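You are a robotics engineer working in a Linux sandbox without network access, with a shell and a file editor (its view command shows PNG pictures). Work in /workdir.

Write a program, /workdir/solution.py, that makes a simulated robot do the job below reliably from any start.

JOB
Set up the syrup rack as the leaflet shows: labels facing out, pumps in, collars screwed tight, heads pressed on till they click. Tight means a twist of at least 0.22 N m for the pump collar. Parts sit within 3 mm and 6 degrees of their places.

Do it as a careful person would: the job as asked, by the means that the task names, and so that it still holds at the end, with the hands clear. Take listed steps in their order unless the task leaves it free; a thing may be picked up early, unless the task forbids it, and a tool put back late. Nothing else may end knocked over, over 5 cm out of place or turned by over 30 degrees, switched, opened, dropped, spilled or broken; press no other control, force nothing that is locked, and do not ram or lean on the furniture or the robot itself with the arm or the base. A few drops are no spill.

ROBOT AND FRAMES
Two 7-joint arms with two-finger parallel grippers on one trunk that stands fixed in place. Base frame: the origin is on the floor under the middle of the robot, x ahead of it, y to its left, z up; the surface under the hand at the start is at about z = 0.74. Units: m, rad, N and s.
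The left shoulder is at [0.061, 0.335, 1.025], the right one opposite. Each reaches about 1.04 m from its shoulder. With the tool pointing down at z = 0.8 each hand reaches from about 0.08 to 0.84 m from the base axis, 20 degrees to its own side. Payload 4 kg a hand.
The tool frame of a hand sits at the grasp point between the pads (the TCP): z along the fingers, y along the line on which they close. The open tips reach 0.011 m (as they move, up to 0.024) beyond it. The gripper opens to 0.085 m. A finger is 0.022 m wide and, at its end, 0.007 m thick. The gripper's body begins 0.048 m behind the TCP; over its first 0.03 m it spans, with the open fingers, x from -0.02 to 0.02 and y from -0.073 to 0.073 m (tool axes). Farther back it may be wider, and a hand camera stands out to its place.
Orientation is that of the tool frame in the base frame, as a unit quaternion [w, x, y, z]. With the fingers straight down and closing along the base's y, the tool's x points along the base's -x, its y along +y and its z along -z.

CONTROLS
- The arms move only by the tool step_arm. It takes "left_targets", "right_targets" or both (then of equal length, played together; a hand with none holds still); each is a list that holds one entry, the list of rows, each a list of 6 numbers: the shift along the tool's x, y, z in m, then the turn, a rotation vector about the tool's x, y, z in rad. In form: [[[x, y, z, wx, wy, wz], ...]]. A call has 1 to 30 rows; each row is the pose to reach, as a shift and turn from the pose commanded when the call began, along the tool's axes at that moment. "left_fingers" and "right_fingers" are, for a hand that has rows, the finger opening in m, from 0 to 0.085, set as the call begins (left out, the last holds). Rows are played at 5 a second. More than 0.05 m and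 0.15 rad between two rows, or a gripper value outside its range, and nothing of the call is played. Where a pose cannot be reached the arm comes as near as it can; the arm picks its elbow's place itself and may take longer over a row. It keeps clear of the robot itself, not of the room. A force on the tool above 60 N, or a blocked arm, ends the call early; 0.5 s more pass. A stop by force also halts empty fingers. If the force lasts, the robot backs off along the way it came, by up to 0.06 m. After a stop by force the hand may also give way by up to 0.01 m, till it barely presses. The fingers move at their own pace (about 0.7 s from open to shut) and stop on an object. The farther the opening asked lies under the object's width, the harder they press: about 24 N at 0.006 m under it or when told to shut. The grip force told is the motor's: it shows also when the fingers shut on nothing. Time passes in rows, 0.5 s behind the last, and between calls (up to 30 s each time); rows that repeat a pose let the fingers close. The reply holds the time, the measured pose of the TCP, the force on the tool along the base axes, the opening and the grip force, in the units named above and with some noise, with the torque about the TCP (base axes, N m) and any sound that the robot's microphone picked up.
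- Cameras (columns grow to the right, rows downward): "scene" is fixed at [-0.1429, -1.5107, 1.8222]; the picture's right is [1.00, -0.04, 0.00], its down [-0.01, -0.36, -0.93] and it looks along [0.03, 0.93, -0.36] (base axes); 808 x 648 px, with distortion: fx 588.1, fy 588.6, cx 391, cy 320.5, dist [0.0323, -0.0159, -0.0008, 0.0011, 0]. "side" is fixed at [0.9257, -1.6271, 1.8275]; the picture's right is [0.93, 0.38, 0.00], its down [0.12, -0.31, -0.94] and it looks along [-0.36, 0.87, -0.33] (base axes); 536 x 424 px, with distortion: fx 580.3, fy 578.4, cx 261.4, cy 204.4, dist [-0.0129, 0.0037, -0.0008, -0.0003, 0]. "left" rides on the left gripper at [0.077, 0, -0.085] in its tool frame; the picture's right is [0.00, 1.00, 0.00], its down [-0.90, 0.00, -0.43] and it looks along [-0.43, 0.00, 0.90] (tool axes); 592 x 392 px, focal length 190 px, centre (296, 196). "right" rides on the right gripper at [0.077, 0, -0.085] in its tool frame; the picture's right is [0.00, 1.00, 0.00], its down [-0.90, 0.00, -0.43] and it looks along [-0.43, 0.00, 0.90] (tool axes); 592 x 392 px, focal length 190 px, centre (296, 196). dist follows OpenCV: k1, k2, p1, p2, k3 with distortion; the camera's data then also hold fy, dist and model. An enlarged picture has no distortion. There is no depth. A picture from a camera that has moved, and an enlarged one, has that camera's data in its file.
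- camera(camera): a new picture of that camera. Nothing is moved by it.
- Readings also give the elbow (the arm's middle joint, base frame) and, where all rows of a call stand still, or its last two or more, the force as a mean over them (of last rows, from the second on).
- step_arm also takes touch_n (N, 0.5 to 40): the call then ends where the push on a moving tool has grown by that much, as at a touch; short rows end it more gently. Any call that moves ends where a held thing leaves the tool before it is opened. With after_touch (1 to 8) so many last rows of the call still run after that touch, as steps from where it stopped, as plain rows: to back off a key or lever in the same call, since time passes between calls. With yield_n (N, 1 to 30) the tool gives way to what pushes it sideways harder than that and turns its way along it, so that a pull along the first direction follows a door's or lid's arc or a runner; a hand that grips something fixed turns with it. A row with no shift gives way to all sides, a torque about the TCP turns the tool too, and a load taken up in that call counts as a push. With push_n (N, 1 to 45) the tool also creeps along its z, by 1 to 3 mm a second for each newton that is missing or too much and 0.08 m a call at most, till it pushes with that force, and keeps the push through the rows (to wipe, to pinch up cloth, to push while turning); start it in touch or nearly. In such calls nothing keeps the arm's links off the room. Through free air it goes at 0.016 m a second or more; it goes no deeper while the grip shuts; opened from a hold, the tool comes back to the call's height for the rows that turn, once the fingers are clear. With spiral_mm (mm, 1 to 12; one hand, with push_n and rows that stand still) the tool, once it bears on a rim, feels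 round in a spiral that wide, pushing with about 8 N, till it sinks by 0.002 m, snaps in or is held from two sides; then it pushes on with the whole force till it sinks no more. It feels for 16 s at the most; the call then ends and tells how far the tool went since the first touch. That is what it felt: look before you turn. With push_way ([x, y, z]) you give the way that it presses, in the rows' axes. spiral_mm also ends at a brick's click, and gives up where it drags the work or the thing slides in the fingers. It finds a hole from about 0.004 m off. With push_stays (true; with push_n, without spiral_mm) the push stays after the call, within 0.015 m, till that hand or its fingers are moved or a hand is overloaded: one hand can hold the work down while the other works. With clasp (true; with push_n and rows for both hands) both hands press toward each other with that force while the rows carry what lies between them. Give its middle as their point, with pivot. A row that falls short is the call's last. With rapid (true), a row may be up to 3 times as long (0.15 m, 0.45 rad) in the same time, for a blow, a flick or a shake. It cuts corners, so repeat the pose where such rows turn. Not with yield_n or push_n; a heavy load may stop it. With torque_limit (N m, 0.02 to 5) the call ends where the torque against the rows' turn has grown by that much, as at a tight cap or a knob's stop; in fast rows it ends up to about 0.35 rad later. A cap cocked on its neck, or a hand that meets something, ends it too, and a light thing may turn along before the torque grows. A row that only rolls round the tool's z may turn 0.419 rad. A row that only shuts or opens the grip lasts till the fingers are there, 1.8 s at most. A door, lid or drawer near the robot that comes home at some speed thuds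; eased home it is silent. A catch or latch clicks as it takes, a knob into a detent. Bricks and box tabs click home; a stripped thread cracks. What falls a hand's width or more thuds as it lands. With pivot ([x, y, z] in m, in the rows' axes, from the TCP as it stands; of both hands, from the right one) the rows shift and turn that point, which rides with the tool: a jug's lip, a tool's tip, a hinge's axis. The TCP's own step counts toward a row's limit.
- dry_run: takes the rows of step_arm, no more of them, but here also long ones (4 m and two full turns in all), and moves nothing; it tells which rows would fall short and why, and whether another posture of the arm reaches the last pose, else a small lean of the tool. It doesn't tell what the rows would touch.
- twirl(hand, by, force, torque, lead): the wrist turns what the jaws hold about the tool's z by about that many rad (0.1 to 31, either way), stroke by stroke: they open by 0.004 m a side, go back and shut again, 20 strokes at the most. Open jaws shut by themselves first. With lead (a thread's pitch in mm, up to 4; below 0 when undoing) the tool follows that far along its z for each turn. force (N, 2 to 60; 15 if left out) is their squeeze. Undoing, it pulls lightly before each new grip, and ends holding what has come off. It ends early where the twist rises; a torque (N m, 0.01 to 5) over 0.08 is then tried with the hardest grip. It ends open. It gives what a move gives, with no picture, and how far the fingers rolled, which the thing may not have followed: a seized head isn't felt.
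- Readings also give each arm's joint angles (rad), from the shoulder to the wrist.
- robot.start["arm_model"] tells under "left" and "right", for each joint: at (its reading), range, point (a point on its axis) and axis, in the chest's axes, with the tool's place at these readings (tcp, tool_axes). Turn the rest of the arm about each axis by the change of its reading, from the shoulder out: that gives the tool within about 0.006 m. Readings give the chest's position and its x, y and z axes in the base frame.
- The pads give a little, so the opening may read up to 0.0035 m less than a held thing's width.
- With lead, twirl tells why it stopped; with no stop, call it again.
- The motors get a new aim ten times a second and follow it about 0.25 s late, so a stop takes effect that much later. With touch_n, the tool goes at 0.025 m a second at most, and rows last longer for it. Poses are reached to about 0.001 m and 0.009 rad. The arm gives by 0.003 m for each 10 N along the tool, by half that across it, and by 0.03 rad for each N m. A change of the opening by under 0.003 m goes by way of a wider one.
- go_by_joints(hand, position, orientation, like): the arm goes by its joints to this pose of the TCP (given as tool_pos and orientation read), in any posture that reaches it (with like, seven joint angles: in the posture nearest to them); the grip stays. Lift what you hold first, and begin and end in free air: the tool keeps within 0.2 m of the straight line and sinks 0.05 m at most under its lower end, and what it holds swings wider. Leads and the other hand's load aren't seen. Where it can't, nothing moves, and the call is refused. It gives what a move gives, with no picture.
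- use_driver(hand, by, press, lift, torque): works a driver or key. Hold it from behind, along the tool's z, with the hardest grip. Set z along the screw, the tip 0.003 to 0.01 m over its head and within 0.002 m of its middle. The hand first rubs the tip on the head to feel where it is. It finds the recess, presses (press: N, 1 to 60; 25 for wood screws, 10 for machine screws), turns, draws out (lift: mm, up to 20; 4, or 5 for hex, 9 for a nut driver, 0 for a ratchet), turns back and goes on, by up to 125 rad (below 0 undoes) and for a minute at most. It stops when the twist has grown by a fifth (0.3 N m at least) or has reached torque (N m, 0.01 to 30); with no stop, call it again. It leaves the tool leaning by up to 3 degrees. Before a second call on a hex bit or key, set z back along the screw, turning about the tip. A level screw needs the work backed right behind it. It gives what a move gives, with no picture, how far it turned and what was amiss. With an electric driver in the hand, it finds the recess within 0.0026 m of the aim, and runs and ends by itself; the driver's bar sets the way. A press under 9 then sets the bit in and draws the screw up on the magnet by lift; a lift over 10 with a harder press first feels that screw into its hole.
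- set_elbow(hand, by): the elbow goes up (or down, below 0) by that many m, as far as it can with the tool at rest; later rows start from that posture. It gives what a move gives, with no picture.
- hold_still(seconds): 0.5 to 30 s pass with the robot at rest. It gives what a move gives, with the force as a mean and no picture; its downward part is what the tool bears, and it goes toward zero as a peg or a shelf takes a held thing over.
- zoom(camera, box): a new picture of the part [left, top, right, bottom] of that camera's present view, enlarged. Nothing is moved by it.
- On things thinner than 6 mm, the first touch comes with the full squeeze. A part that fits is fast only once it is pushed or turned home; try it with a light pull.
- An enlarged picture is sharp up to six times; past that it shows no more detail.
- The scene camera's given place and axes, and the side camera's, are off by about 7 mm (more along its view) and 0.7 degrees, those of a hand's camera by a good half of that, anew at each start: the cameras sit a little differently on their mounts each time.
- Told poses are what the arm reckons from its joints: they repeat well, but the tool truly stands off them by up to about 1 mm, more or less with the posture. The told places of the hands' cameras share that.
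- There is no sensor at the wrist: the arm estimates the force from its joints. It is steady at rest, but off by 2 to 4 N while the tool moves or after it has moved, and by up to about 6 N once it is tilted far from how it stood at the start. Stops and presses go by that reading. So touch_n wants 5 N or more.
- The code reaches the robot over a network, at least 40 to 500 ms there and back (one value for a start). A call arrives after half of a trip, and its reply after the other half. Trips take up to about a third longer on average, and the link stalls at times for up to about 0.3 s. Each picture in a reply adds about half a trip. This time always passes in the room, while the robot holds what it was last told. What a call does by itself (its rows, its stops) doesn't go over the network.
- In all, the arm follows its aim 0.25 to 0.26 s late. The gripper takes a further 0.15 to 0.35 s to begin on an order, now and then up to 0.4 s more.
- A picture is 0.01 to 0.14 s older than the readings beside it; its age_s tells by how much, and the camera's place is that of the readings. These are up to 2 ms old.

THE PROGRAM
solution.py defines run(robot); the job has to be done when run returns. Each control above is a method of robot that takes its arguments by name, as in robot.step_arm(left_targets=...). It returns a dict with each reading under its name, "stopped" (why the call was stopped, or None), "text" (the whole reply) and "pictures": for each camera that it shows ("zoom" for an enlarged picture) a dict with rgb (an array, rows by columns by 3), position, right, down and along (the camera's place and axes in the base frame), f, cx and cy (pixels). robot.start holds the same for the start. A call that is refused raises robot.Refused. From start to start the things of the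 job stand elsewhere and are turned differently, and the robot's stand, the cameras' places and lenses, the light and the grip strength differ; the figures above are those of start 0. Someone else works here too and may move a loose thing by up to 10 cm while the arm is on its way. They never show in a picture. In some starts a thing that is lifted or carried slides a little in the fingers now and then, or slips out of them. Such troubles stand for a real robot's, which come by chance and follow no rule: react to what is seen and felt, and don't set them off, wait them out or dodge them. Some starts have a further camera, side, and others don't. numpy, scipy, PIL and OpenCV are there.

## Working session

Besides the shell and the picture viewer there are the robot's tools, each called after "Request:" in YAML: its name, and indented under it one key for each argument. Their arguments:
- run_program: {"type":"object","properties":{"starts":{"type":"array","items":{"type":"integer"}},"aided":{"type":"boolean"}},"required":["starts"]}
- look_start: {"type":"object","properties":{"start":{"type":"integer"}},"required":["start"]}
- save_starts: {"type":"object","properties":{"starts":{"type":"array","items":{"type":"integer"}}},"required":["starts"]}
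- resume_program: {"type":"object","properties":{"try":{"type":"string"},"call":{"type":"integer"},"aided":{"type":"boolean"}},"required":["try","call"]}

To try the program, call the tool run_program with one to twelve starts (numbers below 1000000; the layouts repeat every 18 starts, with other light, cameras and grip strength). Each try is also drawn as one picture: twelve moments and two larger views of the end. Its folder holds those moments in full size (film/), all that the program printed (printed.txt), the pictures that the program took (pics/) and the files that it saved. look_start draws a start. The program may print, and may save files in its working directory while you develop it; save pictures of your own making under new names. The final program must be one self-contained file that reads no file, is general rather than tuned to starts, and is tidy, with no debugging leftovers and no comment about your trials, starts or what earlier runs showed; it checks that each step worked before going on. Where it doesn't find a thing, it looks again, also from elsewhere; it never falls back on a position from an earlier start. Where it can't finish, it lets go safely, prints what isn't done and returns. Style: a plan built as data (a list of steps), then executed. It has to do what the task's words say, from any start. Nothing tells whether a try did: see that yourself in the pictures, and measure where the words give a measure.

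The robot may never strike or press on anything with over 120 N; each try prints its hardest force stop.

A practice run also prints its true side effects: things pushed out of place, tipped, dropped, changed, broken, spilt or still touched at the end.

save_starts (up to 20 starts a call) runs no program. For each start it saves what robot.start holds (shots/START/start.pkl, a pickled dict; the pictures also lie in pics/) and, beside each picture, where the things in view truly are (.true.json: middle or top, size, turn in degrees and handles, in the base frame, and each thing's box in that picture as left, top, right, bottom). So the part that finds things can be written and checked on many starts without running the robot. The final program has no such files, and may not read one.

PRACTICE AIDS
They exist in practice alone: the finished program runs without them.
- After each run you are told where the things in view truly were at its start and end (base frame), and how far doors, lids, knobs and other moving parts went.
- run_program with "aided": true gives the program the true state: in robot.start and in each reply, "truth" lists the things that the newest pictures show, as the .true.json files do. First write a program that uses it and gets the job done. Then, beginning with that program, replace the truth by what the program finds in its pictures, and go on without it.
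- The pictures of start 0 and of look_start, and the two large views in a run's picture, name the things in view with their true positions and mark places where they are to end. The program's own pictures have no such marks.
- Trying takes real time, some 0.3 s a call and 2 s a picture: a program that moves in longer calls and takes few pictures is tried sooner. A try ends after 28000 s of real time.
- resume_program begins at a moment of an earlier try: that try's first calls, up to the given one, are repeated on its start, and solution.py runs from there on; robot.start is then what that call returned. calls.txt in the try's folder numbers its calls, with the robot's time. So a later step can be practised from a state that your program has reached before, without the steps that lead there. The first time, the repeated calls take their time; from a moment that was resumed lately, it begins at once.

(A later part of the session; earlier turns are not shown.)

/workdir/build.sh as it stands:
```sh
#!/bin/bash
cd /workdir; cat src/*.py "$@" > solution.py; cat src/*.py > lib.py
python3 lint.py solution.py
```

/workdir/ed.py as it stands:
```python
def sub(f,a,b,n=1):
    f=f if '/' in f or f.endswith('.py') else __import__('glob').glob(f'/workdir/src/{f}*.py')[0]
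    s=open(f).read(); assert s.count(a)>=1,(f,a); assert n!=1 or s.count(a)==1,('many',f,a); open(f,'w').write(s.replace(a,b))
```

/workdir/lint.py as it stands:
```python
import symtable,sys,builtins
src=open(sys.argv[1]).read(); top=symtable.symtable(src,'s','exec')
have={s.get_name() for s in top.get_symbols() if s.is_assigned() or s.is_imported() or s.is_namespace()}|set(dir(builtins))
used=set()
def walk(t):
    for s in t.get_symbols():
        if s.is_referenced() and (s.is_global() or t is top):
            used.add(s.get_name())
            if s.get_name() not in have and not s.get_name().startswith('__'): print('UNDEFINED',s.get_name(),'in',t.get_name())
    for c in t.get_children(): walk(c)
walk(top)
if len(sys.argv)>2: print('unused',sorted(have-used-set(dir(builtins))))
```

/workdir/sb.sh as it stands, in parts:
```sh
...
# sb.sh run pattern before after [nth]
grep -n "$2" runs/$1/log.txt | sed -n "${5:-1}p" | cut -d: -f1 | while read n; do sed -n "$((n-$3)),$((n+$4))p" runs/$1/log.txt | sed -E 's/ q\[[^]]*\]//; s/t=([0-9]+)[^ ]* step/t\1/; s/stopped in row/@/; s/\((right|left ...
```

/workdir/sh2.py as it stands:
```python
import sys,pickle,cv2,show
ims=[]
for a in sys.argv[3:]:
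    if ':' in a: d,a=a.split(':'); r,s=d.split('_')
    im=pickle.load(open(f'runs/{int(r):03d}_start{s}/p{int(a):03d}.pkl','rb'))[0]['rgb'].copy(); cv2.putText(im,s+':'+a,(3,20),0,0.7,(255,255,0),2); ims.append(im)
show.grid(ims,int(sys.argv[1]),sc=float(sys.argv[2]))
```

Request:
run_program:
  starts: [73,75,81,93,99,117]
  aided: true

```text
start 73: the program ran to its end; ended at 51 s after 43 calls; force stops 0; side effects: none; picture: runs/023_start73/film.png
truly, at the start (base frame, m): caramel bottle middle [0.698, 0.345, 0.806], turned 13.0 degrees; pump stem middle [0.66, -0.215, 0.83], turned -90.0 degrees; caramel tag middle [0.535, 0.041, 0.763], turned -90.0 degrees; banana bottle middle [0.553, 0.454, 0.806], turned -39.0 degrees; pump stem middle [0.66, -0.275, 0.83], turned -90.0 degrees; banana tag middle [0.535, 0.197, 0.763], turned -90.0 degrees; cherry bottle middle [0.695, 0.442, 0.806], turned -47.0 degrees; pump stem middle [0.73, -0.215, 0.83], turned -90.0 degrees; cherry tag middle [0.535, -0.037, 0.763], turned -90.0 degrees; mint bottle middle [0.444, 0.083, 0.806], turned -165.0 degrees; pump stem middle [0.73, -0.275, 0.83], turned -90.0 degrees; mint tag middle [0.535, 0.119, 0.763], turned -90.0 degrees; pump collar middle [0.58, 0.28, 0.749], turned 102.0 degrees; pump head middle [0.598, 0.149, 0.752], turned -179.0 degrees; pump collar middle [0.592, -0.092, 0.749], turned 173.0 degrees; pump head middle [0.843, -0.291, 0.752], turned 154.0 degrees
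truly, at the end (base frame, m): caramel bottle middle [0.698, 0.345, 0.806], turned 13.0 degrees; pump stem middle [0.66, -0.215, 0.83], turned -90.0 degrees; caramel tag middle [0.535, 0.041, 0.763], turned -90.0 degrees; banana bottle middle [0.553, 0.454, 0.806], turned -39.0 degrees; pump stem middle [0.66, -0.275, 0.83], turned -90.0 degrees; banana tag middle [0.535, 0.197, 0.763], turned -90.0 degrees; cherry bottle middle [0.695, 0.442, 0.806], turned -47.0 degrees; pump stem middle [0.73, -0.215, 0.83], turned -90.0 degrees; cherry tag middle [0.535, -0.037, 0.763], turned -90.0 degrees; mint bottle middle [0.444, 0.083, 0.806], turned -165.0 degrees; pump stem middle [0.73, -0.275, 0.83], turned -90.0 degrees; mint tag middle [0.535, 0.119, 0.763], turned -90.0 degrees; pump collar middle [0.58, 0.28, 0.749], turned 102.0 degrees; pump head middle [0.598, 0.149, 0.752], turned -179.0 degrees; pump collar middle [0.592, -0.092, 0.749], turned 173.0 degrees; pump head middle [0.617, 0.004, 0.752], turned -170.0 degrees

start 75: the program ran to its end; ended at 70 s after 54 calls; force stops 0; side effects: none; picture: runs/023_start75/film.png
truly, at the start (base frame, m): caramel bottle middle [0.598, 0.271, 0.806], turned -148.0 degrees; pump stem middle [0.66, -0.215, 0.83], turned -90.0 degrees; caramel tag middle [0.535, 0.041, 0.763], turned -90.0 degrees; banana bottle middle [0.954, 0.352, 0.806], turned -61.0 degrees; pump stem middle [0.66, -0.275, 0.83], turned -90.0 degrees; banana tag middle [0.535, 0.197, 0.763], turned -90.0 degrees; cherry bottle middle [0.717, 0.461, 0.806], turned 126.0 degrees; pump stem middle [0.73, -0.215, 0.83], turned -90.0 degrees; cherry tag middle [0.535, -0.037, 0.763], turned -90.0 degrees; mint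 bottle middle [0.649, 0.162, 0.806], turned -111.0 degrees; pump stem middle [0.73, -0.275, 0.83], turned -90.0 degrees; mint tag middle [0.535, 0.119, 0.763], turned -90.0 degrees; pump collar middle [0.747, 0.307, 0.749], turned 130.0 degrees; pump head middle [0.566, -0.284, 0.752], turned 81.0 degrees; pump collar middle [0.586, 0.384, 0.749], turned 126.0 degrees; pump head middle [0.445, 0.002, 0.752], turned 176.0 degrees
truly, at the end (base frame, m): caramel bottle middle [0.598, 0.271, 0.806], turned -148.0 degrees; pump stem middle [0.66, -0.215, 0.83], turned -90.0 degrees; caramel tag middle [0.535, 0.041, 0.763], turned -90.0 degrees; banana bottle middle [0.954, 0.352, 0.806], turned -61.0 degrees; pump stem middle [0.66, -0.275, 0.83], turned -90.0 degrees; banana tag middle [0.535, 0.197, 0.763], turned -90.0 degrees; cherry bottle middle [0.717, 0.461, 0.806], turned 126.0 degrees; pump stem middle [0.73, -0.215, 0.83], turned -90.0 degrees; cherry tag middle [0.535, -0.037, 0.763], turned -90.0 degrees; mint bottle middle [0.649, 0.162, 0.806], turned -111.0 degrees; pump stem middle [0.73, -0.275, 0.83], turned -90.0 degrees; mint tag middle [0.535, 0.119, 0.763], turned -90.0 degrees; pump collar middle [0.747, 0.307, 0.749], turned 130.0 degrees; pump head middle [0.566, -0.284, 0.752], turned 81.0 degrees; pump collar middle [0.586, 0.384, 0.749], turned 126.0 degrees; pump head middle [0.445, 0.002, 0.752], turned 176.0 degrees

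start 81: the program ran to its end; ended at 130 s after 79 calls; force stops 0; side effects: none; picture: runs/023_start81/film.png
truly, at the start (base frame, m): caramel bottle middle [0.642, 0.359, 0.806], turned 164.0 degrees; pump stem middle [0.66, -0.265, 0.83], turned -90.0 degrees; caramel tag middle [0.535, -0.009, 0.763], turned -90.0 degrees; banana bottle middle [0.739, 0.436, 0.806], turned -121.0 degrees; pump stem middle [0.66, -0.325, 0.83], turned -90.0 degrees; banana tag middle [0.535, 0.147, 0.763], turned -90.0 degrees; cherry bottle middle [0.723, 0.276, 0.806], turned 47.0 degrees; pump stem middle [0.73, -0.265, 0.83], turned -90.0 degrees; cherry tag middle [0.535, -0.087, 0.763], turned -90.0 degrees; mint bottle middle [0.482, 0.241, 0.806], turned 174.0 degrees; pump stem middle [0.73, -0.325, 0.83], turned -90.0 degrees; mint tag middle [0.535, 0.069, 0.763], turned -90.0 degrees; pump collar middle [0.814, 0.314, 0.749], turned 52.0 degrees; pump head middle [0.662, -0.071, 0.752], turned -10.0 degrees; pump collar middle [0.433, -0.023, 0.749], turned -24.0 degrees; pump head middle [0.628, 0.012, 0.752], turned 163.0 degrees
truly, at the end (base frame, m): caramel bottle middle [0.642, 0.359, 0.806], turned 164.0 degrees; pump stem middle [0.66, -0.265, 0.83], turned -90.0 degrees; caramel tag middle [0.535, -0.009, 0.763], turned -90.0 degrees; banana bottle middle [0.739, 0.436, 0.806], turned -121.0 degrees; pump stem middle [0.66, -0.325, 0.83], turned -90.0 degrees; banana tag middle [0.535, 0.147, 0.763], turned -90.0 degrees; cherry bottle middle [0.723, 0.276, 0.806], turned 47.0 degrees; pump stem middle [0.73, -0.265, 0.83], turned -90.0 degrees; cherry tag middle [0.535, -0.087, 0.763], turned -90.0 degrees; mint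 bottle middle [0.482, 0.241, 0.806], turned 174.0 degrees; pump stem middle [0.73, -0.325, 0.83], turned -90.0 degrees; mint tag middle [0.535, 0.069, 0.763], turned -90.0 degrees; pump collar middle [0.814, 0.314, 0.749], turned 52.0 degrees; pump head middle [0.618, 0.098, 0.752], turned -20.0 degrees; pump collar middle [0.433, -0.023, 0.749], turned -24.0 degrees; pump head middle [0.628, 0.012, 0.752], turned 163.0 degrees

start 93: the program ran to its end; ended at 77 s after 57 calls; force stops 0; side effects: none; picture: runs/023_start93/film.png
truly, at the start (base frame, m): caramel bottle middle [0.598, 0.271, 0.806], turned -148.0 degrees; pump stem middle [0.66, -0.215, 0.83], turned -90.0 degrees; caramel tag middle [0.535, 0.041, 0.763], turned -90.0 degrees; banana bottle middle [0.954, 0.352, 0.806], turned -61.0 degrees; pump stem middle [0.66, -0.275, 0.83], turned -90.0 degrees; banana tag middle [0.535, 0.197, 0.763], turned -90.0 degrees; cherry bottle middle [0.717, 0.461, 0.806], turned 126.0 degrees; pump stem middle [0.73, -0.215, 0.83], turned -90.0 degrees; cherry tag middle [0.535, -0.037, 0.763], turned -90.0 degrees; mint bottle middle [0.649, 0.162, 0.806], turned -111.0 degrees; pump stem middle [0.73, -0.275, 0.83], turned -90.0 degrees; mint tag middle [0.535, 0.119, 0.763], turned -90.0 degrees; pump collar middle [0.747, 0.307, 0.749], turned 130.0 degrees; pump head middle [0.566, -0.284, 0.752], turned 81.0 degrees; pump collar middle [0.586, 0.384, 0.749], turned 126.0 degrees; pump head middle [0.445, 0.002, 0.752], turned 176.0 degrees
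truly, at the end (base frame, m): caramel bottle middle [0.598, 0.271, 0.806], turned -148.0 degrees; pump stem middle [0.66, -0.215, 0.83], turned -90.0 degrees; caramel tag middle [0.535, 0.041, 0.763], turned -90.0 degrees; banana bottle middle [0.954, 0.352, 0.806], turned -61.0 degrees; pump stem middle [0.66, -0.275, 0.83], turned -90.0 degrees; banana tag middle [0.535, 0.197, 0.763], turned -90.0 degrees; cherry bottle middle [0.717, 0.461, 0.806], turned 126.0 degrees; pump stem middle [0.73, -0.215, 0.83], turned -90.0 degrees; cherry tag middle [0.535, -0.037, 0.763], turned -90.0 degrees; mint bottle middle [0.649, 0.162, 0.806], turned -111.0 degrees; pump stem middle [0.73, -0.275, 0.83], turned -90.0 degrees; mint tag middle [0.535, 0.119, 0.763], turned -90.0 degrees; pump collar middle [0.747, 0.307, 0.749], turned 130.0 degrees; pump head middle [0.566, -0.284, 0.752], turned 81.0 degrees; pump collar middle [0.586, 0.384, 0.749], turned 126.0 degrees; pump head middle [0.445, 0.002, 0.752], turned 176.0 degrees

start 99: the program ran to its end; ended at 180 s after 104 calls; force stops 0; side effects: none; picture: runs/023_start99/film.png
truly, at the start (base frame, m): caramel bottle middle [0.642, 0.359, 0.806], turned 164.0 degrees; pump stem middle [0.66, -0.265, 0.83], turned -90.0 degrees; caramel tag middle [0.535, -0.009, 0.763], turned -90.0 degrees; banana bottle middle [0.739, 0.436, 0.806], turned -121.0 degrees; pump stem middle [0.66, -0.325, 0.83], turned -90.0 degrees; banana tag middle [0.535, 0.147, 0.763], turned -90.0 degrees; cherry bottle middle [0.723, 0.276, 0.806], turned 47.0 degrees; pump stem middle [0.73, -0.265, 0.83], turned -90.0 degrees; cherry tag middle [0.535, -0.087, 0.763], turned -90.0 degrees; mint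 bottle middle [0.482, 0.241, 0.806], turned 174.0 degrees; pump stem middle [0.73, -0.325, 0.83], turned -90.0 degrees; mint tag middle [0.535, 0.069, 0.763], turned -90.0 degrees; pump collar middle [0.814, 0.314, 0.749], turned 52.0 degrees; pump head middle [0.662, -0.071, 0.752], turned -10.0 degrees; pump collar middle [0.433, -0.023, 0.749], turned -24.0 degrees; pump head middle [0.628, 0.012, 0.752], turned 163.0 degrees
truly, at the end (base frame, m): caramel bottle middle [0.642, 0.359, 0.806], turned 164.0 degrees; pump stem middle [0.66, -0.265, 0.83], turned -90.0 degrees; caramel tag middle [0.535, -0.009, 0.763], turned -90.0 degrees; banana bottle middle [0.739, 0.436, 0.806], turned -121.0 degrees; pump stem middle [0.66, -0.325, 0.83], turned -90.0 degrees; banana tag middle [0.535, 0.147, 0.763], turned -90.0 degrees; cherry bottle middle [0.723, 0.276, 0.806], turned 47.0 degrees; pump stem middle [0.73, -0.265, 0.83], turned -90.0 degrees; cherry tag middle [0.535, -0.087, 0.763], turned -90.0 degrees; mint bottle middle [0.482, 0.241, 0.806], turned 174.0 degrees; pump stem middle [0.73, -0.325, 0.83], turned -90.0 degrees; mint tag middle [0.535, 0.069, 0.763], turned -90.0 degrees; pump collar middle [0.814, 0.314, 0.749], turned 52.0 degrees; pump head middle [0.636, -0.114, 0.752], turned 48.0 degrees; pump collar middle [0.433, -0.023, 0.749], turned -24.0 degrees; pump head middle [0.628, 0.012, 0.752], turned 163.0 degrees
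head of the caramel syrup: the head slipped straight down
head of the caramel syrup: the head is not where it was seen

start 117: the program ran to its end; ended at 226 s after 118 calls; force stops 0; side effects: none; picture: runs/023_start117/film.png
truly, at the start (base frame, m): caramel bottle middle [0.642, 0.359, 0.806], turned 164.0 degrees; pump stem middle [0.66, -0.265, 0.83], turned -90.0 degrees; caramel tag middle [0.535, -0.009, 0.763], turned -90.0 degrees; banana bottle middle [0.739, 0.436, 0.806], turned -121.0 degrees; pump stem middle [0.66, -0.325, 0.83], turned -90.0 degrees; banana tag middle [0.535, 0.147, 0.763], turned -90.0 degrees; cherry bottle middle [0.723, 0.276, 0.806], turned 47.0 degrees; pump stem middle [0.73, -0.265, 0.83], turned -90.0 degrees; cherry tag middle [0.535, -0.087, 0.763], turned -90.0 degrees; mint bottle middle [0.482, 0.241, 0.806], turned 174.0 degrees; pump stem middle [0.73, -0.325, 0.83], turned -90.0 degrees; mint tag middle [0.535, 0.069, 0.763], turned -90.0 degrees; pump collar middle [0.814, 0.314, 0.749], turned 52.0 degrees; pump head middle [0.662, -0.071, 0.752], turned -10.0 degrees; pump collar middle [0.433, -0.023, 0.749], turned -24.0 degrees; pump head middle [0.628, 0.012, 0.752], turned 163.0 degrees
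truly, at the end (base frame, m): caramel bottle middle [0.642, 0.359, 0.806], turned 164.0 degrees; pump stem middle [0.66, -0.265, 0.83], turned -90.0 degrees; caramel tag middle [0.535, -0.009, 0.763], turned -90.0 degrees; banana bottle middle [0.739, 0.436, 0.806], turned -121.0 degrees; pump stem middle [0.66, -0.325, 0.83], turned -90.0 degrees; banana tag middle [0.535, 0.147, 0.763], turned -90.0 degrees; cherry bottle middle [0.723, 0.276, 0.806], turned 47.0 degrees; pump stem middle [0.73, -0.265, 0.83], turned -90.0 degrees; cherry tag middle [0.535, -0.087, 0.763], turned -90.0 degrees; mint bottle middle [0.482, 0.241, 0.806], turned 174.0 degrees; pump stem middle [0.73, -0.325, 0.83], turned -90.0 degrees; mint tag middle [0.535, 0.069, 0.763], turned -90.0 degrees; pump collar middle [0.814, 0.314, 0.749], turned 52.0 degrees; pump head middle [0.638, -0.144, 0.752], turned -10.0 degrees; pump collar middle [0.433, -0.023, 0.749], turned -24.0 degrees; pump head middle [0.628, 0.012, 0.752], turned 163.0 degrees
head of the caramel syrup: the head was not gripped
head of the caramel syrup: the head was not gripped
head of the caramel syrup: the head is blocked
```

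```bash
cd /workdir; for s in 73 75 93 81 99 117; do echo "== $s"; grep -E "LEG|SETBACK|fingers=0.0 |push_n|ADD|measure_load" runs/023_start$s/log.txt | sed -E 's/ T\[[^]]*\]//; s/ q\[[^]]*\]//; s/push_way=\[[^]]*\]//; s/ 0.7400//g; s/ t0.0//g' | cut -c1-150; done
```

```text
== 73
    LEG head r cost 13.1 lean 4 take 44 put 81 sway 17 STAGE(0.8384 -0.3041 y-117)(0.6200 -0.0100 y-80)
34 t=37.8/67/8 step R=1 Rfingers=0.0 | [0.8338,-0.3006,0.7737] F[0.0,1.4,0.7] g0.0316/37.1
    measure_load None head 0.91 [-0.2, -0.4, -1.0, -0.0, 0.0, -0.0]
== 75
    LEG head r cost 14.9 lean 24 take -8 put 109 sway 21 STAGE(0.8114 -0.2063 y-177)(0.6200 -0.0100 y-60)
46 t=57.0/94/11 step R=1 Rfingers=0.0 | [0.8086,-0.1978,0.7774] F[0.0,-0.2,-0.3] g0.0319/28.4
    measure_load None head 0.91 [-0.1, 0.2, -1.1, -0.0, -0.0, -0.0]
== 93
    LEG head r cost 15.1 lean 24 take -8 put 109 sway 21 STAGE(0.8116 -0.2068 y-177)(0.6200 -0.0100 y-60)
49 t=63.3/112/11 step R=1 Rfingers=0.0 | [0.8093,-0.1973,0.7776] F[-0.5,-0.6,0.1] g0.0317/31.5
    measure_load None head 0.94 [0.2, -0.9, -1.0, 0.1, 0.0, 0.0]
== 81
    LEG collar r cost 24.4 lean 6 take 23 put 23 sway 34 DRAG(0.7820 -0.2525 y-0)(0.7648 -0.2109 y-0)
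43 t=64.8/114/13 step R=2 Rfingers=0.0 | [0.7836,-0.2419,0.8109] F[-1.3,-1.4,-1.7] g0.0/27.0
45 t=72.4/128/13 step push_n=7  R=21 | [0.7685,-0.2026,0.7798] F[0.5,-3.5,7.7] g0.0/26.3
    LEG collar r cost 12.1 lean 22 take -70 put -20 sway 0 STAGE(0.7651 -0.2126 y-0)(0.6200 -0.1700 y50)
56 t=94.7/164/15 step R=1 Rfingers=0.0 | [0.7665,-0.2104,0.7692] F[-1.1,-1.0,2.0] g0.0381/32.7
    measure_load None collar 0.84 [0.5, 0.4, 0.4, -0.1, -0.2, -0.0]
    LEG head r cost 16.3 lean 40 take 37 put 27 sway 21 STAGE(0.6623 -0.0568 y81)(0.6200 0.1100 y70)
71 t=118.7/200/17 step R=1 Rfingers=0.0 | [0.653,-0.0522,0.778] F[-1.2,-1.4,2.9] g0.0315/32.6
    measure_load None head 0.99 [1.2, 0.2, -1.8, -0.0, 0.0, -0.0]
== 99
    LEG collar r cost 24.9 lean 6 take 23 put 23 sway 34 DRAG(0.7822 -0.2512 y-0)(0.7995 -0.2096 y-0)
42 t=57.6/105/12 step R=2 Rfingers=0.0 | [0.7849,-0.2426,0.8112] F[-2.1,-2.8,2.9] g0.0/26.1
44 t=65.1/118/12 step push_n=7  R=21 | [0.8026,-0.2024,0.7785] F[-2.2,-4.2,7.4] g0.0/26.3
    LEG collar l cost 15.7 lean 44 take -59 put -99 sway -9 STAGE(0.8003 -0.2125 y-0)(0.6200 -0.1700 y-40)
54 t=87.3/154/16 step L=1 Lfingers=0.0 | [0.791,-0.2126,0.7708] F[-0.8,-1.0,1.6] g0.0381/35.6
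    measure_load None collar 0.97 [-0.6, -0.6, -0.4, -0.0, -0.0, -0.0]
    LEG head r cost 16.5 lean 36 take 35 put 5 sway 21 STAGE(0.6634 -0.0584 y80)(0.6200 0.0900 y50)
72 t=119.9/208/17 step R=1 Rfingers=0.0 | [0.6538,-0.0536,0.7794] F[-1.8,-4.7,6.8] g0.0305/36.0
    SETBACK the head slipped straight down
    LEG head r cost 22.6 lean 48 take 34 put 22 sway 21 STAGE(0.6660 -0.0580 y82)(0.6200 0.0900 y70)
    SETBACK the head is not where it was seen
    ADD head(0.6475 -0.0751 0.7550 y8 t90.0)
    LEG head r cost 25.1 lean -58 take 18 put 18 sway -10 DRAG(0.6475 -0.0751 0.7550 y8 t90.0)(0.6380 -0.0982 0.7550 y8 t90.0)
92 t=162.5/274/28 step R=2 Rfingers=0.0 | [0.6482,-0.0864,0.8258] F[-3.0,-1.2,0.9] g0.0/27.3
94 t=168.8/284/28 step push_n=7  R=15 | [0.6403,-0.1101,0.7936] F[-1.4,-1.6,4.1] g0.0/27.0
    ADD head(0.6465 -0.1240 0.7640 y-27 t180.0)
== 117
    LEG collar r cost 23.9 lean 6 take 23 put 23 sway 34 DRAG(0.7813 -0.2478 y-0)(0.7985 -0.2062 y-0)
42 t=72.3/127/15 step R=2 Rfingers=0.0 | [0.786,-0.2423,0.812] F[-1.1,-1.7,0.7] g0.0/15.9
44 t=80.2/139/15 step push_n=7  R=21 | [0.8043,-0.2015,0.7797] F[-0.9,-2.4,6.9] g0.0/16.3
    LEG collar r cost 14.4 lean 38 take -50 put 30 sway -0 STAGE(0.8007 -0.2125 y-0)(0.6400 0.2500 y80)
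52 t=96.0/163/17 step R=1 Rfingers=0.0 | [0.7959,-0.2103,0.7674] F[-0.1,0.4,0.7] g0.0376/21.7
    measure_load None collar 0.97 [0.2, -0.7, 0.7, -0.0, 0.0, 0.0]
    LEG head r cost 16.2 lean 36 take 35 put -25 sway 21 STAGE(0.6651 -0.0565 y81)(0.6200 -0.1700 y20)
67 t=122.7/206/18 step R=1 Rfingers=0.0 | [0.6571,-0.0582,0.7833] F[-4.6,-7.0,12.2] g0.0216/21.8
    SETBACK the head was not gripped
    ADD head(0.6665 -0.0626 0.7402 y80 t0.8)
    LEG head r cost 20.6 lean 36 take 35 put -25 sway 22 STAGE(0.6665 -0.0626 0.7402 y80 t0.8)(0.6200 -0.1700 y20)
83 t=152.6/251/26 step R=1 Rfingers=0.0 | [0.657,-0.0624,0.7832] F[-2.9,-3.8,11.5] g0.0216/22.1
    SETBACK the head was not gripped
    ADD head(0.6661 -0.0677 y80)
    LEG head r cost 25.3 lean 52 take 40 put -40 sway 17 STAGE(0.6661 -0.0677 y80)(0.6200 -0.1700 y0)
    SETBACK the head is blocked
    ADD head(0.6662 -0.0677 y80)
    LEG head l cost 18.0 lean 47 take -59 put -59 sway 10 DRAG(0.6662 -0.0677 y80)(0.6394 -0.1324 y80)
114 t=214.3/356/43 step L=2 Lfingers=0.0 | [0.6648,-0.0492,0.8176] F[-0.4,-2.0,2.5] g0.0/16.9
116 t=223.7/372/43 step push_n=7  L=29 | [0.6395,-0.1127,0.7868] F[-0.1,1.3,8.1] g0.0/17.2
```

```bash
cd /workdir && for p in "117 6[4-7]" "99 (69|7[0-2])" "75 4[3-6]" "93 4[6-9]"; do set -- $p; grep -E "^$2 t=" runs/023_start$1/log.txt | sed -E 's/ T\[[^]]*\]//; s/ q\[[^]]*\]//' | cut -c1-130; done; python3 sh2.py 3 0.7 23_117:63 23_99:73 23_81:72 23_75:47 23_93:50 23_73:35
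```

```text
65 t=119.0/203/18 step R=2 | [0.6554,-0.0518,0.8074] F[0.0,-2.4,1.4] g0.0408/0.0
66 t=121.2/205/18 step touch_n=12 R=5 | [0.6557,-0.0515,0.7789] F[-3.9,-1.3,5.2] g0.0412/1.2
67 t=122.7/206/18 step R=1 Rfingers=0.0 | [0.6571,-0.0582,0.7833] F[-4.6,-7.0,12.2] g0.0216/21.8
70 t=115.8/204/17 step R=2 | [0.6539,-0.0529,0.8066] F[-0.1,-2.1,0.7] g0.0413/0.0
71 t=118.4/206/17 step touch_n=12 R=5 | [0.6532,-0.0521,0.7765] F[0.4,-2.7,2.9] g0.0416/0.5
72 t=119.9/208/17 step R=1 Rfingers=0.0 | [0.6538,-0.0536,0.7794] F[-1.8,-4.7,6.8] g0.0305/36.0
44 t=53.9/89/11 step R=2 | [0.809,-0.1975,0.8077] F[1.4,0.3,-1.1] g0.0412/0.1
45 t=55.7/92/11 step touch_n=12 R=5 | [0.8085,-0.1978,0.777] F[-0.1,-0.3,-0.9] g0.0412/0.0
46 t=57.0/94/11 step R=1 Rfingers=0.0 | [0.8086,-0.1978,0.7774] F[0.0,-0.2,-0.3] g0.0319/28.4
47 t=60.1/109/11 step R=2 | [0.8095,-0.1974,0.8076] F[0.1,-1.6,0.4] g0.0416/0.1
48 t=62.0/111/11 step touch_n=12 R=5 | [0.8093,-0.1973,0.7777] F[-0.7,-0.4,0.1] g0.0416/0.0
49 t=63.3/112/11 step R=1 Rfingers=0.0 | [0.8093,-0.1973,0.7776] F[-0.5,-0.6,0.1] g0.0317/31.5
```

View /workdir/v/a.png

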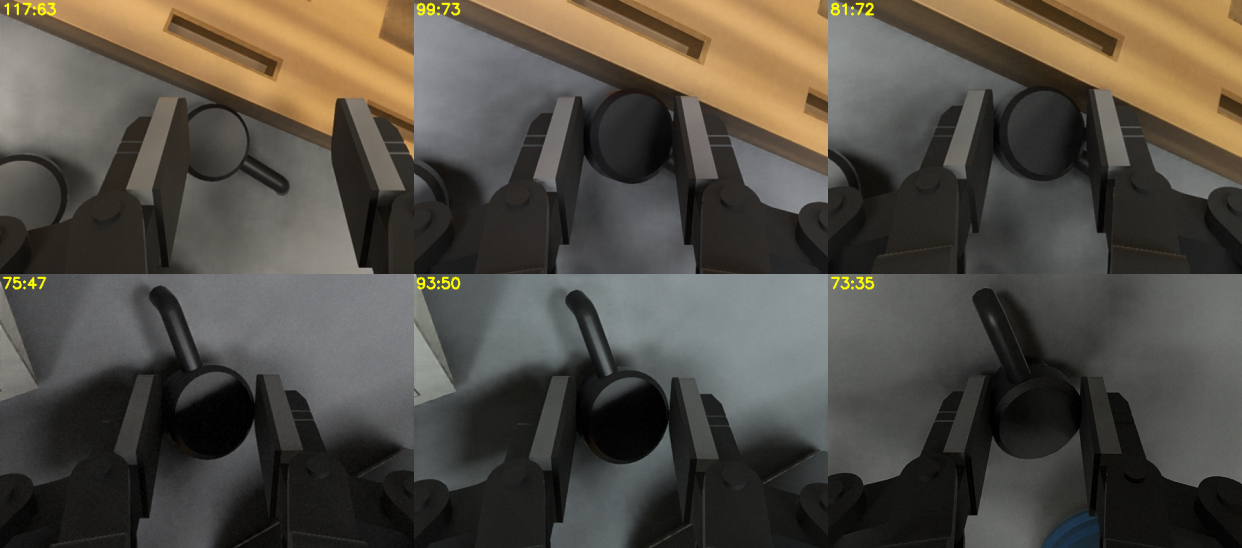

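```bash
cd /workdir && cat > t.py <<'E'
from ed import sub
sub('55','cost += np.where(room > 0.0015, 1.5','cost += np.where(room > np.where(sway == 0, 0.0015, 0.006), 1.5')
E
python3 t.py && ./build.sh && python3 fake.py st/01.pkl st/03.pkl st/09.pkl | grep -v "^   J[lr]"| sed -E 's/([0-9]\.[0-9]{3})[0-9]/\1/g; s/ 0.740 / /g; s/ t0.0//g'
```

```text
== st/01.pkl t=899 calls=420 cpu=7
   head r cost 13.1 lean 4 take 45 put 81 sway 17 STAGE(0.836 -0.300 y-116)(0.620 -0.010 y-80) 
== st/03.pkl t=917 calls=427 cpu=9
   head r cost 13.2 lean 24 take -3 put 19 sway 21 STAGE(0.810 -0.206 y-12)(0.620 -0.070 y10) 
   che.bottle l cost 6.7 lean 24 take -44 put 50 sway -0 STAGE(0.717 0.459 y-144)(0.800 0.410 y-50) 
== st/09.pkl t=972 calls=434 cpu=15
   collar r cost 24.1 lean 6 take 13 put 13 sway 34 DRAG(0.782 -0.253 y-0)(0.765 -0.212 y-0) 
   ROOM-8.0 x6
   collar r cost 12.4 lean 27 take -70 put -20 sway 0 STAGE(0.765 -0.212 y-0)(0.620 -0.170 y50) 
   head l cost 19.4 lean 33 take -83 put -83 sway 10 DRAG(0.663 -0.055 y80)(0.621 -0.038 y80) 
```

```bash
cd /workdir && python3 lint.py solution.py u; awk 'length>120{n++} length>125{m++} END{print n,m}' solution.py; awk 'length>120{print FILENAME":"FNR": "$0}' src/*.py | sed 's/src\///; s/_[a-z]*.py//; s/:  */: /'
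```

```text
unused ['RACK_TOP', 'run']
19 7
35:27: COLLAR = Shape([lathe((18.6, 0), (18.6, 16.6), (17.2, 18))], [ring(6.68, 18), ring(17.2, 18), ring(14.6, 0)], spacing=0.0015)
40:92: guesses = [rack.frame @ shifted(LEAFLET_ON_RACK, [x, y, 0]) for x in (-0.007, 0.007) for y in np.linspace(-0.05, 0.05, 11)]
45:57: rays = [unit(view.ray(np.random.default_rng(0).choice(np.argwhere(mask)[:, ::-1], 100))) for view, mask in zip(views, masks)]
45:111: field = [rated(*fit(shape, frame, views, free * [0.5, 0.5, 0.5, 20, 20, 15] * reach, pose(middle), things, reach))
50:39: balls.append(np.c_[apply(frame, grid + solid.middle), np.full(len(grid), radius * (1 if solid.turned else 1.3))])
55:100: """The cheapest of the legs once the joints and earlier approaches are taken into account; None if none can be gone."""
55:118: picks = order[np.unique(np.geomspace(1, min(len(order), 150), count).round().astype(int)) - 1] if len(order) else order
55:132: yield Leg(costs[style, take, put], arm, part, holds[style, take], seat @ upright(0, 0, 0, turns[take, put]), "seat")
55:154: yield Leg(5 + 4 * cramped + costs[spot, k, style, take], arm, part, holds[styles[style], take], target, "stage")
55:238: best = min(filter(None, [best, best_leg(list(legs()), things, scene.tried)]), key=lambda leg: leg.cost, default=None)
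60:178: length(spot - part.position) < 0.02 or any(looks_bare(view, spot, radius) for view in self.overviews)):
70:114: if (kind, flavour) in self.scene.missing() and sum(length(point - other) < 0.04 for other in examined) < 2:
70:195: there &= thing.flavour in [flavour_of(*colours_of(view, side, frame, screens)[:2]) for side in (TAG, TAG_EDGE)]
70:230: twisted, match = fit(shape, twisted, [view], np.array([0.0005, 0.0005, 0.0005, 0.006, 0.006, 0.04]), basis)
70:339: for spot in [] if right_here else sorted(self.scene.bare_spots(part)[:10], key=lambda spot: length(spot - part.middle)):
70:350: for remedy in (self.check_load, lambda: self.set_down(self.load.origin), self.put_aside, lambda: self.put_aside(True)):
80:40: return self.scene.fixtures.get("rack") if step.onto == "rack" else self.scene.seated.get((step.onto, step.pocket))
80:44: under = base.frame if base else self.seat(next(s for s in PLAN if (s.part, s.pocket) == (step.onto, step.pocket)))
80:58: later = [*scene.fixtures.values(), *scene.zones, *(Thing(BOTTLE, self.seat(s)) for s in PLAN if s.part == "bottle")]
```

```bash
cd /workdir && cat src/20_vision.py; sed -n 1,81p src/40_find.py; sed -n 121,140p src/40_find.py
```

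```text
# ---------------------------------------------------------------------------- cameras

CAMERA = pose([0.0769, 0.0, -0.0844], turn([0.0, -0.4445, 0.0]) @ turn(UP * np.pi / 2))
MOUNT_SPREAD = np.array([0.003, 0.003, 0.005, 0.006, 0.006, 0.006])

# Straight edges of the open gripper's outline, for the finger at +y (tool frame, mm).
GRIPPER_EDGES = np.array([
    [-10.99, 42.69, 8.33, -10.98, 42.64, -25.21], [9.94, 50.32, 8.95, 9.67, 43.83, 9.35],
    [5.99, 42.44, 10.82, -6.01, 42.30, 10.51], [17.27, 29.42, -66.82, 17.33, 38.58, -56.05],
    [-11.68, 61.50, -42.37, -11.97, 59.75, -57.12], [12.02, 70.52, -64.05, 12.03, 73.25, -42.70],
    [7.16, 66.27, -33.09, 6.91, 61.27, -31.02], [7.35, 55.47, -22.47, 6.82, 55.77, -8.77],
    [10.21, 11.30, -48.20, 10.09, 6.90, -48.28]]).reshape(-1, 2, 3) / 1000


def mounted(mount):
    return pose(mount[:3], turn(mount[3:6]))


class View:
    """A hand camera's picture, with its place corrected for the mount and its colours for the cast."""

    def __init__(self, picture, mount, gap, gains=1.0):
        axes = np.stack([picture["right"], picture["down"], picture["along"]], 1)
        told = pose(picture["position"], Rotation.from_matrix(axes).as_matrix())
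        self.tool, self.gap = told @ inverse(CAMERA), gap
        self.frame = told @ mounted(mount)
        self.eye = self.frame[:3, 3]
        self.focal, self.centre = picture["f"], np.array([picture["cx"], picture["cy"]]) - 0.5
        self.rgb = cv2.GaussianBlur(np.float32(np.multiply(picture["rgb"], gains)), (0, 0), 0.7)
        self.size = np.array(self.rgb.shape[1::-1])

    @property
    def scale(self):
        """Pixels to a metre on the table."""
        return self.focal / (self.eye[2] - TABLE_Z)

    @cached_property
    def ground(self):
        return self.hit(np.indices(self.size).T, TABLE_Z)

    @cached_property
    def slopes(self):
        down, across = np.gradient(np.log(self.rgb + 25), axis=(0, 1))
        return across, down

    def project(self, points):
        local = (points - self.eye) @ self.frame[:3, :3]
        return self.centre + self.focal * local[..., :2] / np.maximum(local[..., 2:], 0.004)

    def ray(self, pixels):
        flat = (np.asarray(pixels, float) - self.centre) / self.focal
        return np.concatenate([flat, np.ones_like(flat[..., :1])], -1) @ self.frame[:3, :3].T

    def hit(self, pixels, height):
        """Where the pixels' rays meet the level plane at that height."""
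        rays = self.ray(pixels)
        return self.eye + rays * ((height - self.eye[2]) / np.minimum(rays[..., 2:], -1e-3))

    def shows(self, pixels, margin=1):
        return ((pixels >= margin) & (pixels <= self.size - 1 - margin)).all(-1)


def sample(image, pixels, how=cv2.INTER_LINEAR):
    grid = np.asarray(pixels, np.float32)
    if grid.ndim == 2:
        return sample(image, grid[None], how)[0]
    return cv2.remap(image, grid, None, how, borderMode=cv2.BORDER_REPLICATE)


def peaks(strength, offsets, weight=1.0):
    """Offset and height of the best peak in each row of edge strengths."""
    before, here, after = strength[:, :-2], strength[:, 1:-1], strength[:, 2:]
    score = np.where((here > before) & (here >= after), (strength * weight)[:, 1:-1], 0)
    row, at = np.arange(len(strength)), score.argmax(1)
    a, b, c = before[row, at], here[row, at], after[row, at]
    fine = np.clip(0.5 * (a - c) / np.minimum(a - 2 * b + c, -1e-9), -1, 1)
    return offsets[at + 1] + fine * (offsets[1] - offsets[0]), np.where(score[row, at] > 0, b, 0)


def best_shift(strength, offsets, jacobian, spread, count=500):
    """The change of parameters that lays the most outline points on edges, by shrinking random search."""
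    random = np.random.default_rng(0)
    mean, scatter = np.zeros(len(spread)), np.diag(np.square(spread))
    step = offsets[1] - offsets[0]
    for blur in np.geomspace(max(len(offsets) / 16, 1), 0.8, 6):
        soft = np.pad(cv2.GaussianBlur(strength, (0, 1), blur), ((0, 0), (1, 1)))
        tries = random.multivariate_normal(mean, scatter, count)
        at = np.clip(np.round((tries @ jacobian.T - offsets[0]) / step).astype(int) + 1, 0, len(offsets) + 1)
        good = tries[np.argsort(-soft[np.arange(len(soft)), at].sum(1))[:count // 12]]
        mean, scatter = good.mean(0), 1.3 * np.atleast_2d(np.cov(good.T))
    return mean


def robust_step(jacobian, misses, weights, offset, spread, scale):
    """Gauss-Newton step that shrugs off outliers and holds the parameters near their first guess."""
    step, prior = np.zeros(len(spread)), 1 / np.square(spread)
    for widen in (3, 2, 1, 1):
        share = weights / (1 + ((misses - jacobian @ step) / (scale * widen)) ** 2) ** 2 / scale ** 2
        step = np.linalg.solve((jacobian.T * share) @ jacobian + np.diag(prior),
                               (jacobian.T * share) @ misses - prior * offset)
    return step


def calibrate_mount(pictures):
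    """How the hand camera sits on its mount, from the open gripper's outline; also the share of edges found."""
    counts = np.maximum(4, (length(GRIPPER_EDGES[:, 1] - GRIPPER_EDGES[:, 0]) * 1000).astype(int).clip(0, 20))
    points = np.concatenate([np.linspace(a, b, n) for (a, b), n in zip(GRIPPER_EDGES, counts)])
    ahead = points + np.repeat(GRIPPER_EDGES[:, 1] - GRIPPER_EDGES[:, 0], counts, 0) * 0.01
    mirror = np.array([1, -1, 1])
    points, ahead = np.r_[points, ahead * mirror], np.r_[ahead, points * mirror]
    views = [View(picture, np.zeros(6), OPEN) for picture in pictures]

    def pixels(mount, where):
        local = apply(inverse(CAMERA @ mounted(mount)), where)
        return np.concatenate([view.centre + view.focal * local[:, :2] / local[:, 2:] for view in views])

    mount = np.zeros(6)
    for reach, share in ((26, 1.0), (8, 0.4), (3, 0), (2, 0), (2, 0)):
        at = pixels(mount, points)
        normals = unit(pixels(mount, ahead) - at) @ np.array([[0, 1], [-1, 0]])
        jacobian = np.stack([((pixels(mount + 1e-5 * e, points) - at) * normals).sum(1) / 1e-5 for e in np.eye(6)], 1)
        offsets = np.arange(-reach, reach + 0.1, 0.5)
        lines = np.split(at[:, None] + normals[:, None] * offsets[:, None], len(views))
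        grey = np.concatenate([sample(v.rgb.mean(-1), line, cv2.INTER_CUBIC) for v, line in zip(views, lines)])
        inside = np.concatenate([v.shows(line) for v, line in zip(views, lines)])
        if share:
            rise = np.gradient(np.log(grey.clip(0) + 10), axis=1).clip(0) * inside
            mount += best_shift(rise / (rise + 0.1), offsets, jacobian, MOUNT_SPREAD * share, 700)
        else:
            misses, height = peaks(np.gradient(grey, axis=1), offsets)
            found = (height > 3) & inside.all(1)
            with_bias = np.c_[jacobian, np.ones(len(misses))]
            step = robust_step(with_bias, misses, 0.3 * found, np.r_[mount, 0], np.r_[MOUNT_SPREAD, 0.3], 0.35)
            mount += step[:6]
    return mount, np.mean(found & (abs(misses - with_bias @ step) < 0.6))


# ---------------------------------------------------------------------------- finding things

CELL, TABLE_GREY = 0.002, 140
TABLE_GRID = np.stack(np.meshgrid(np.arange(0.16, 1.1, CELL), np.arange(-0.75, 0.8, CELL), [TABLE_Z],
                                  indexing="ij"), -1)[:, :, 0].astype(np.float32)
HUES = {"caramel": (20, 10), "banana": (52, 20), "cherry": (355, 14), "mint": (138, 30)}
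LABEL = np.stack(np.meshgrid([-0.0245], np.linspace(-0.016, 0.016, 33), np.linspace(0.048, 0.077, 30)), -1)[:, 0]


def tone(rgb):
    """Hue in degrees, saturation and brightness of colours."""
    rgb = np.asarray(rgb, np.float32)
    return np.moveaxis(cv2.cvtColor(rgb.reshape(-1, 1, 3), cv2.COLOR_RGB2HSV).reshape(rgb.shape), -1, 0)


def has_hue(hue, wanted):
    return abs(wrap(hue - wanted[0], 360)) < wanted[1]


def grey_gains(view):
    """The gains that give the table the same neutral grey in every camera."""
    points = TABLE_GRID[150:330:4, 250:550:4].reshape(-1, 3).astype(float)
    colours = sample(view.rgb, view.project(points[in_sight(view, points)])) + 1
    greys = colours.mean(1, keepdims=True)
    return TABLE_GREY / (np.median(colours / greys, 0) * np.median(greys))


def silhouette(view, things, swell=0.0):
    mask = np.zeros(view.rgb.shape[:2], np.uint8)
    for thing in things:
        for solid in thing.shape.solids:
            corners = view.project(apply(thing.frame, solid.corners)).clip(-9000, 9000)
            cv2.fillConvexPoly(mask, cv2.convexHull(corners.round().astype(np.int32)), 1)
    return cv2.dilate(mask, None, iterations=round(swell * view.scale)) > 0


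def hand_silhouette(view):
    mask, balls = np.zeros(view.rgb.shape[:2], np.uint8), balls_in_view(view.gap)
    directions = unit(np.concatenate([ring(1, height, 8) for height in (-2.4, -0.4, 0.4, 2.4)]))
    for ball in balls:
        corners = view.project(apply(view.tool, ball[:3] + directions * (ball[3] + 0.0035)))
        cv2.fillConvexPoly(mask, cv2.convexHull(corners.round().astype(np.int32)), 1)
    return mask > 0


def likely_places(view, shape, least, screens, yaws=(0.0,)):
    """Upright poses at which a shape's level loops lie best on the picture's edges, the best first."""
    picture = np.log(view.rgb + 25)
    usable = np.pad(~(hand_silhouette(view) | silhouette(view, screens))[1:-1, 1:-1], 1).astype(np.float32)
    scores, total = np.zeros((len(yaws),) + TABLE_GRID.shape[:2], np.float32), 0
    half = int(shape.radius / CELL) + 2
    for height in {round(loop[0, 2], 2) for loop in shape.loops} - {0}:
        loops = [loop for loop in shape.loops if round(loop[0, 2], 2) == height]
        pixels = view.project(TABLE_GRID + np.float32(UP * loops[0][0, 2]))
        gx, gy = np.gradient(sample(picture, pixels, cv2.INTER_CUBIC), axis=(0, 1))
        weight = sample(usable, pixels) / ((gx * gx + gy * gy).sum(-1) + 0.006)
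        edges = [weight * (gx * gx - gy * gy).sum(-1), weight * (2 * gx * gy).sum(-1)]
        points, ways = trace(loops, CELL / 2)
        rarity = np.mean((ways @ ways.T) ** 2, 1) ** -0.5
        total += rarity.sum()
        for score, yaw in zip(scores, yaws):
            cells = tuple((half + points @ turn(UP * yaw).T / CELL).round().astype(int).T[:2])
            angle = 2 * (np.arctan2(ways[:, 0], -ways[:, 1]) + yaw)
            for edge, part in zip(edges, (np.cos(angle), np.sin(angle))):
                kernel = np.zeros((2 * half + 1,) * 2, np.float32)
                np.add.at(kernel, cells, part * rarity)
                score += cv2.filter2D(edge, -1, kernel, borderType=cv2.BORDER_CONSTANT)
    best = scores.max(0) / total
    tops = np.argwhere((best == cv2.dilate(best, np.ones((15, 15)))) & (best > least))
    tops = tops[np.argsort(-best[tuple(tops.T)])[:12]]
    return [upright(*TABLE_GRID[i, j, :2], TABLE_Z, yaws[scores[:, i, j].argmax()]) for i, j in tops]


def colours_of(view, shape, frame, screens=()):
    """Hue, saturation and brightness of pixels that show a thing."""
    points = apply(frame, shape.filling)
    points = points[in_sight(view, points, screens)]
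    return tone(sample(view.rgb, view.project(points)) if len(points) else np.zeros((1, 3)))


def shows_label(view, frame, screens):
    """Whether the front of a bottle at that pose bears the label; None where the view cannot tell."""
    points = apply(frame, LABEL.reshape(-1, 3))
    if label_slant(frame, view.eye) < np.radians(12) or not in_sight(view, points[::7], screens).all():
        return None
    _, saturation, brightness = tone(sample(view.rgb, view.project(points).reshape(*LABEL.shape[:2], 2)))
    logs = np.log(brightness + 10)
    lettering = np.std(cv2.GaussianBlur(logs, (0, 0), 1) - cv2.GaussianBlur(logs, (0, 0), 5))
    if np.median(saturation) > 0.45 or lettering < 0.02:
        return False
    return True if np.median(saturation) < 0.32 and np.median(brightness) > 75 and lettering > 0.038 else None


def looks_bare(view, spot, radius):
    points = spot + np.concatenate([ring(radius * share, 0, 24) for share in (0.15, 0.45, 0.75, 1.0)])
    if not in_sight(view, points).all():
        return False
    _, saturation, brightness = tone(sample(view.rgb, view.project(points)))
    return saturation.max() < 0.25 and brightness.min() > 0.62 * brightness.max()
```

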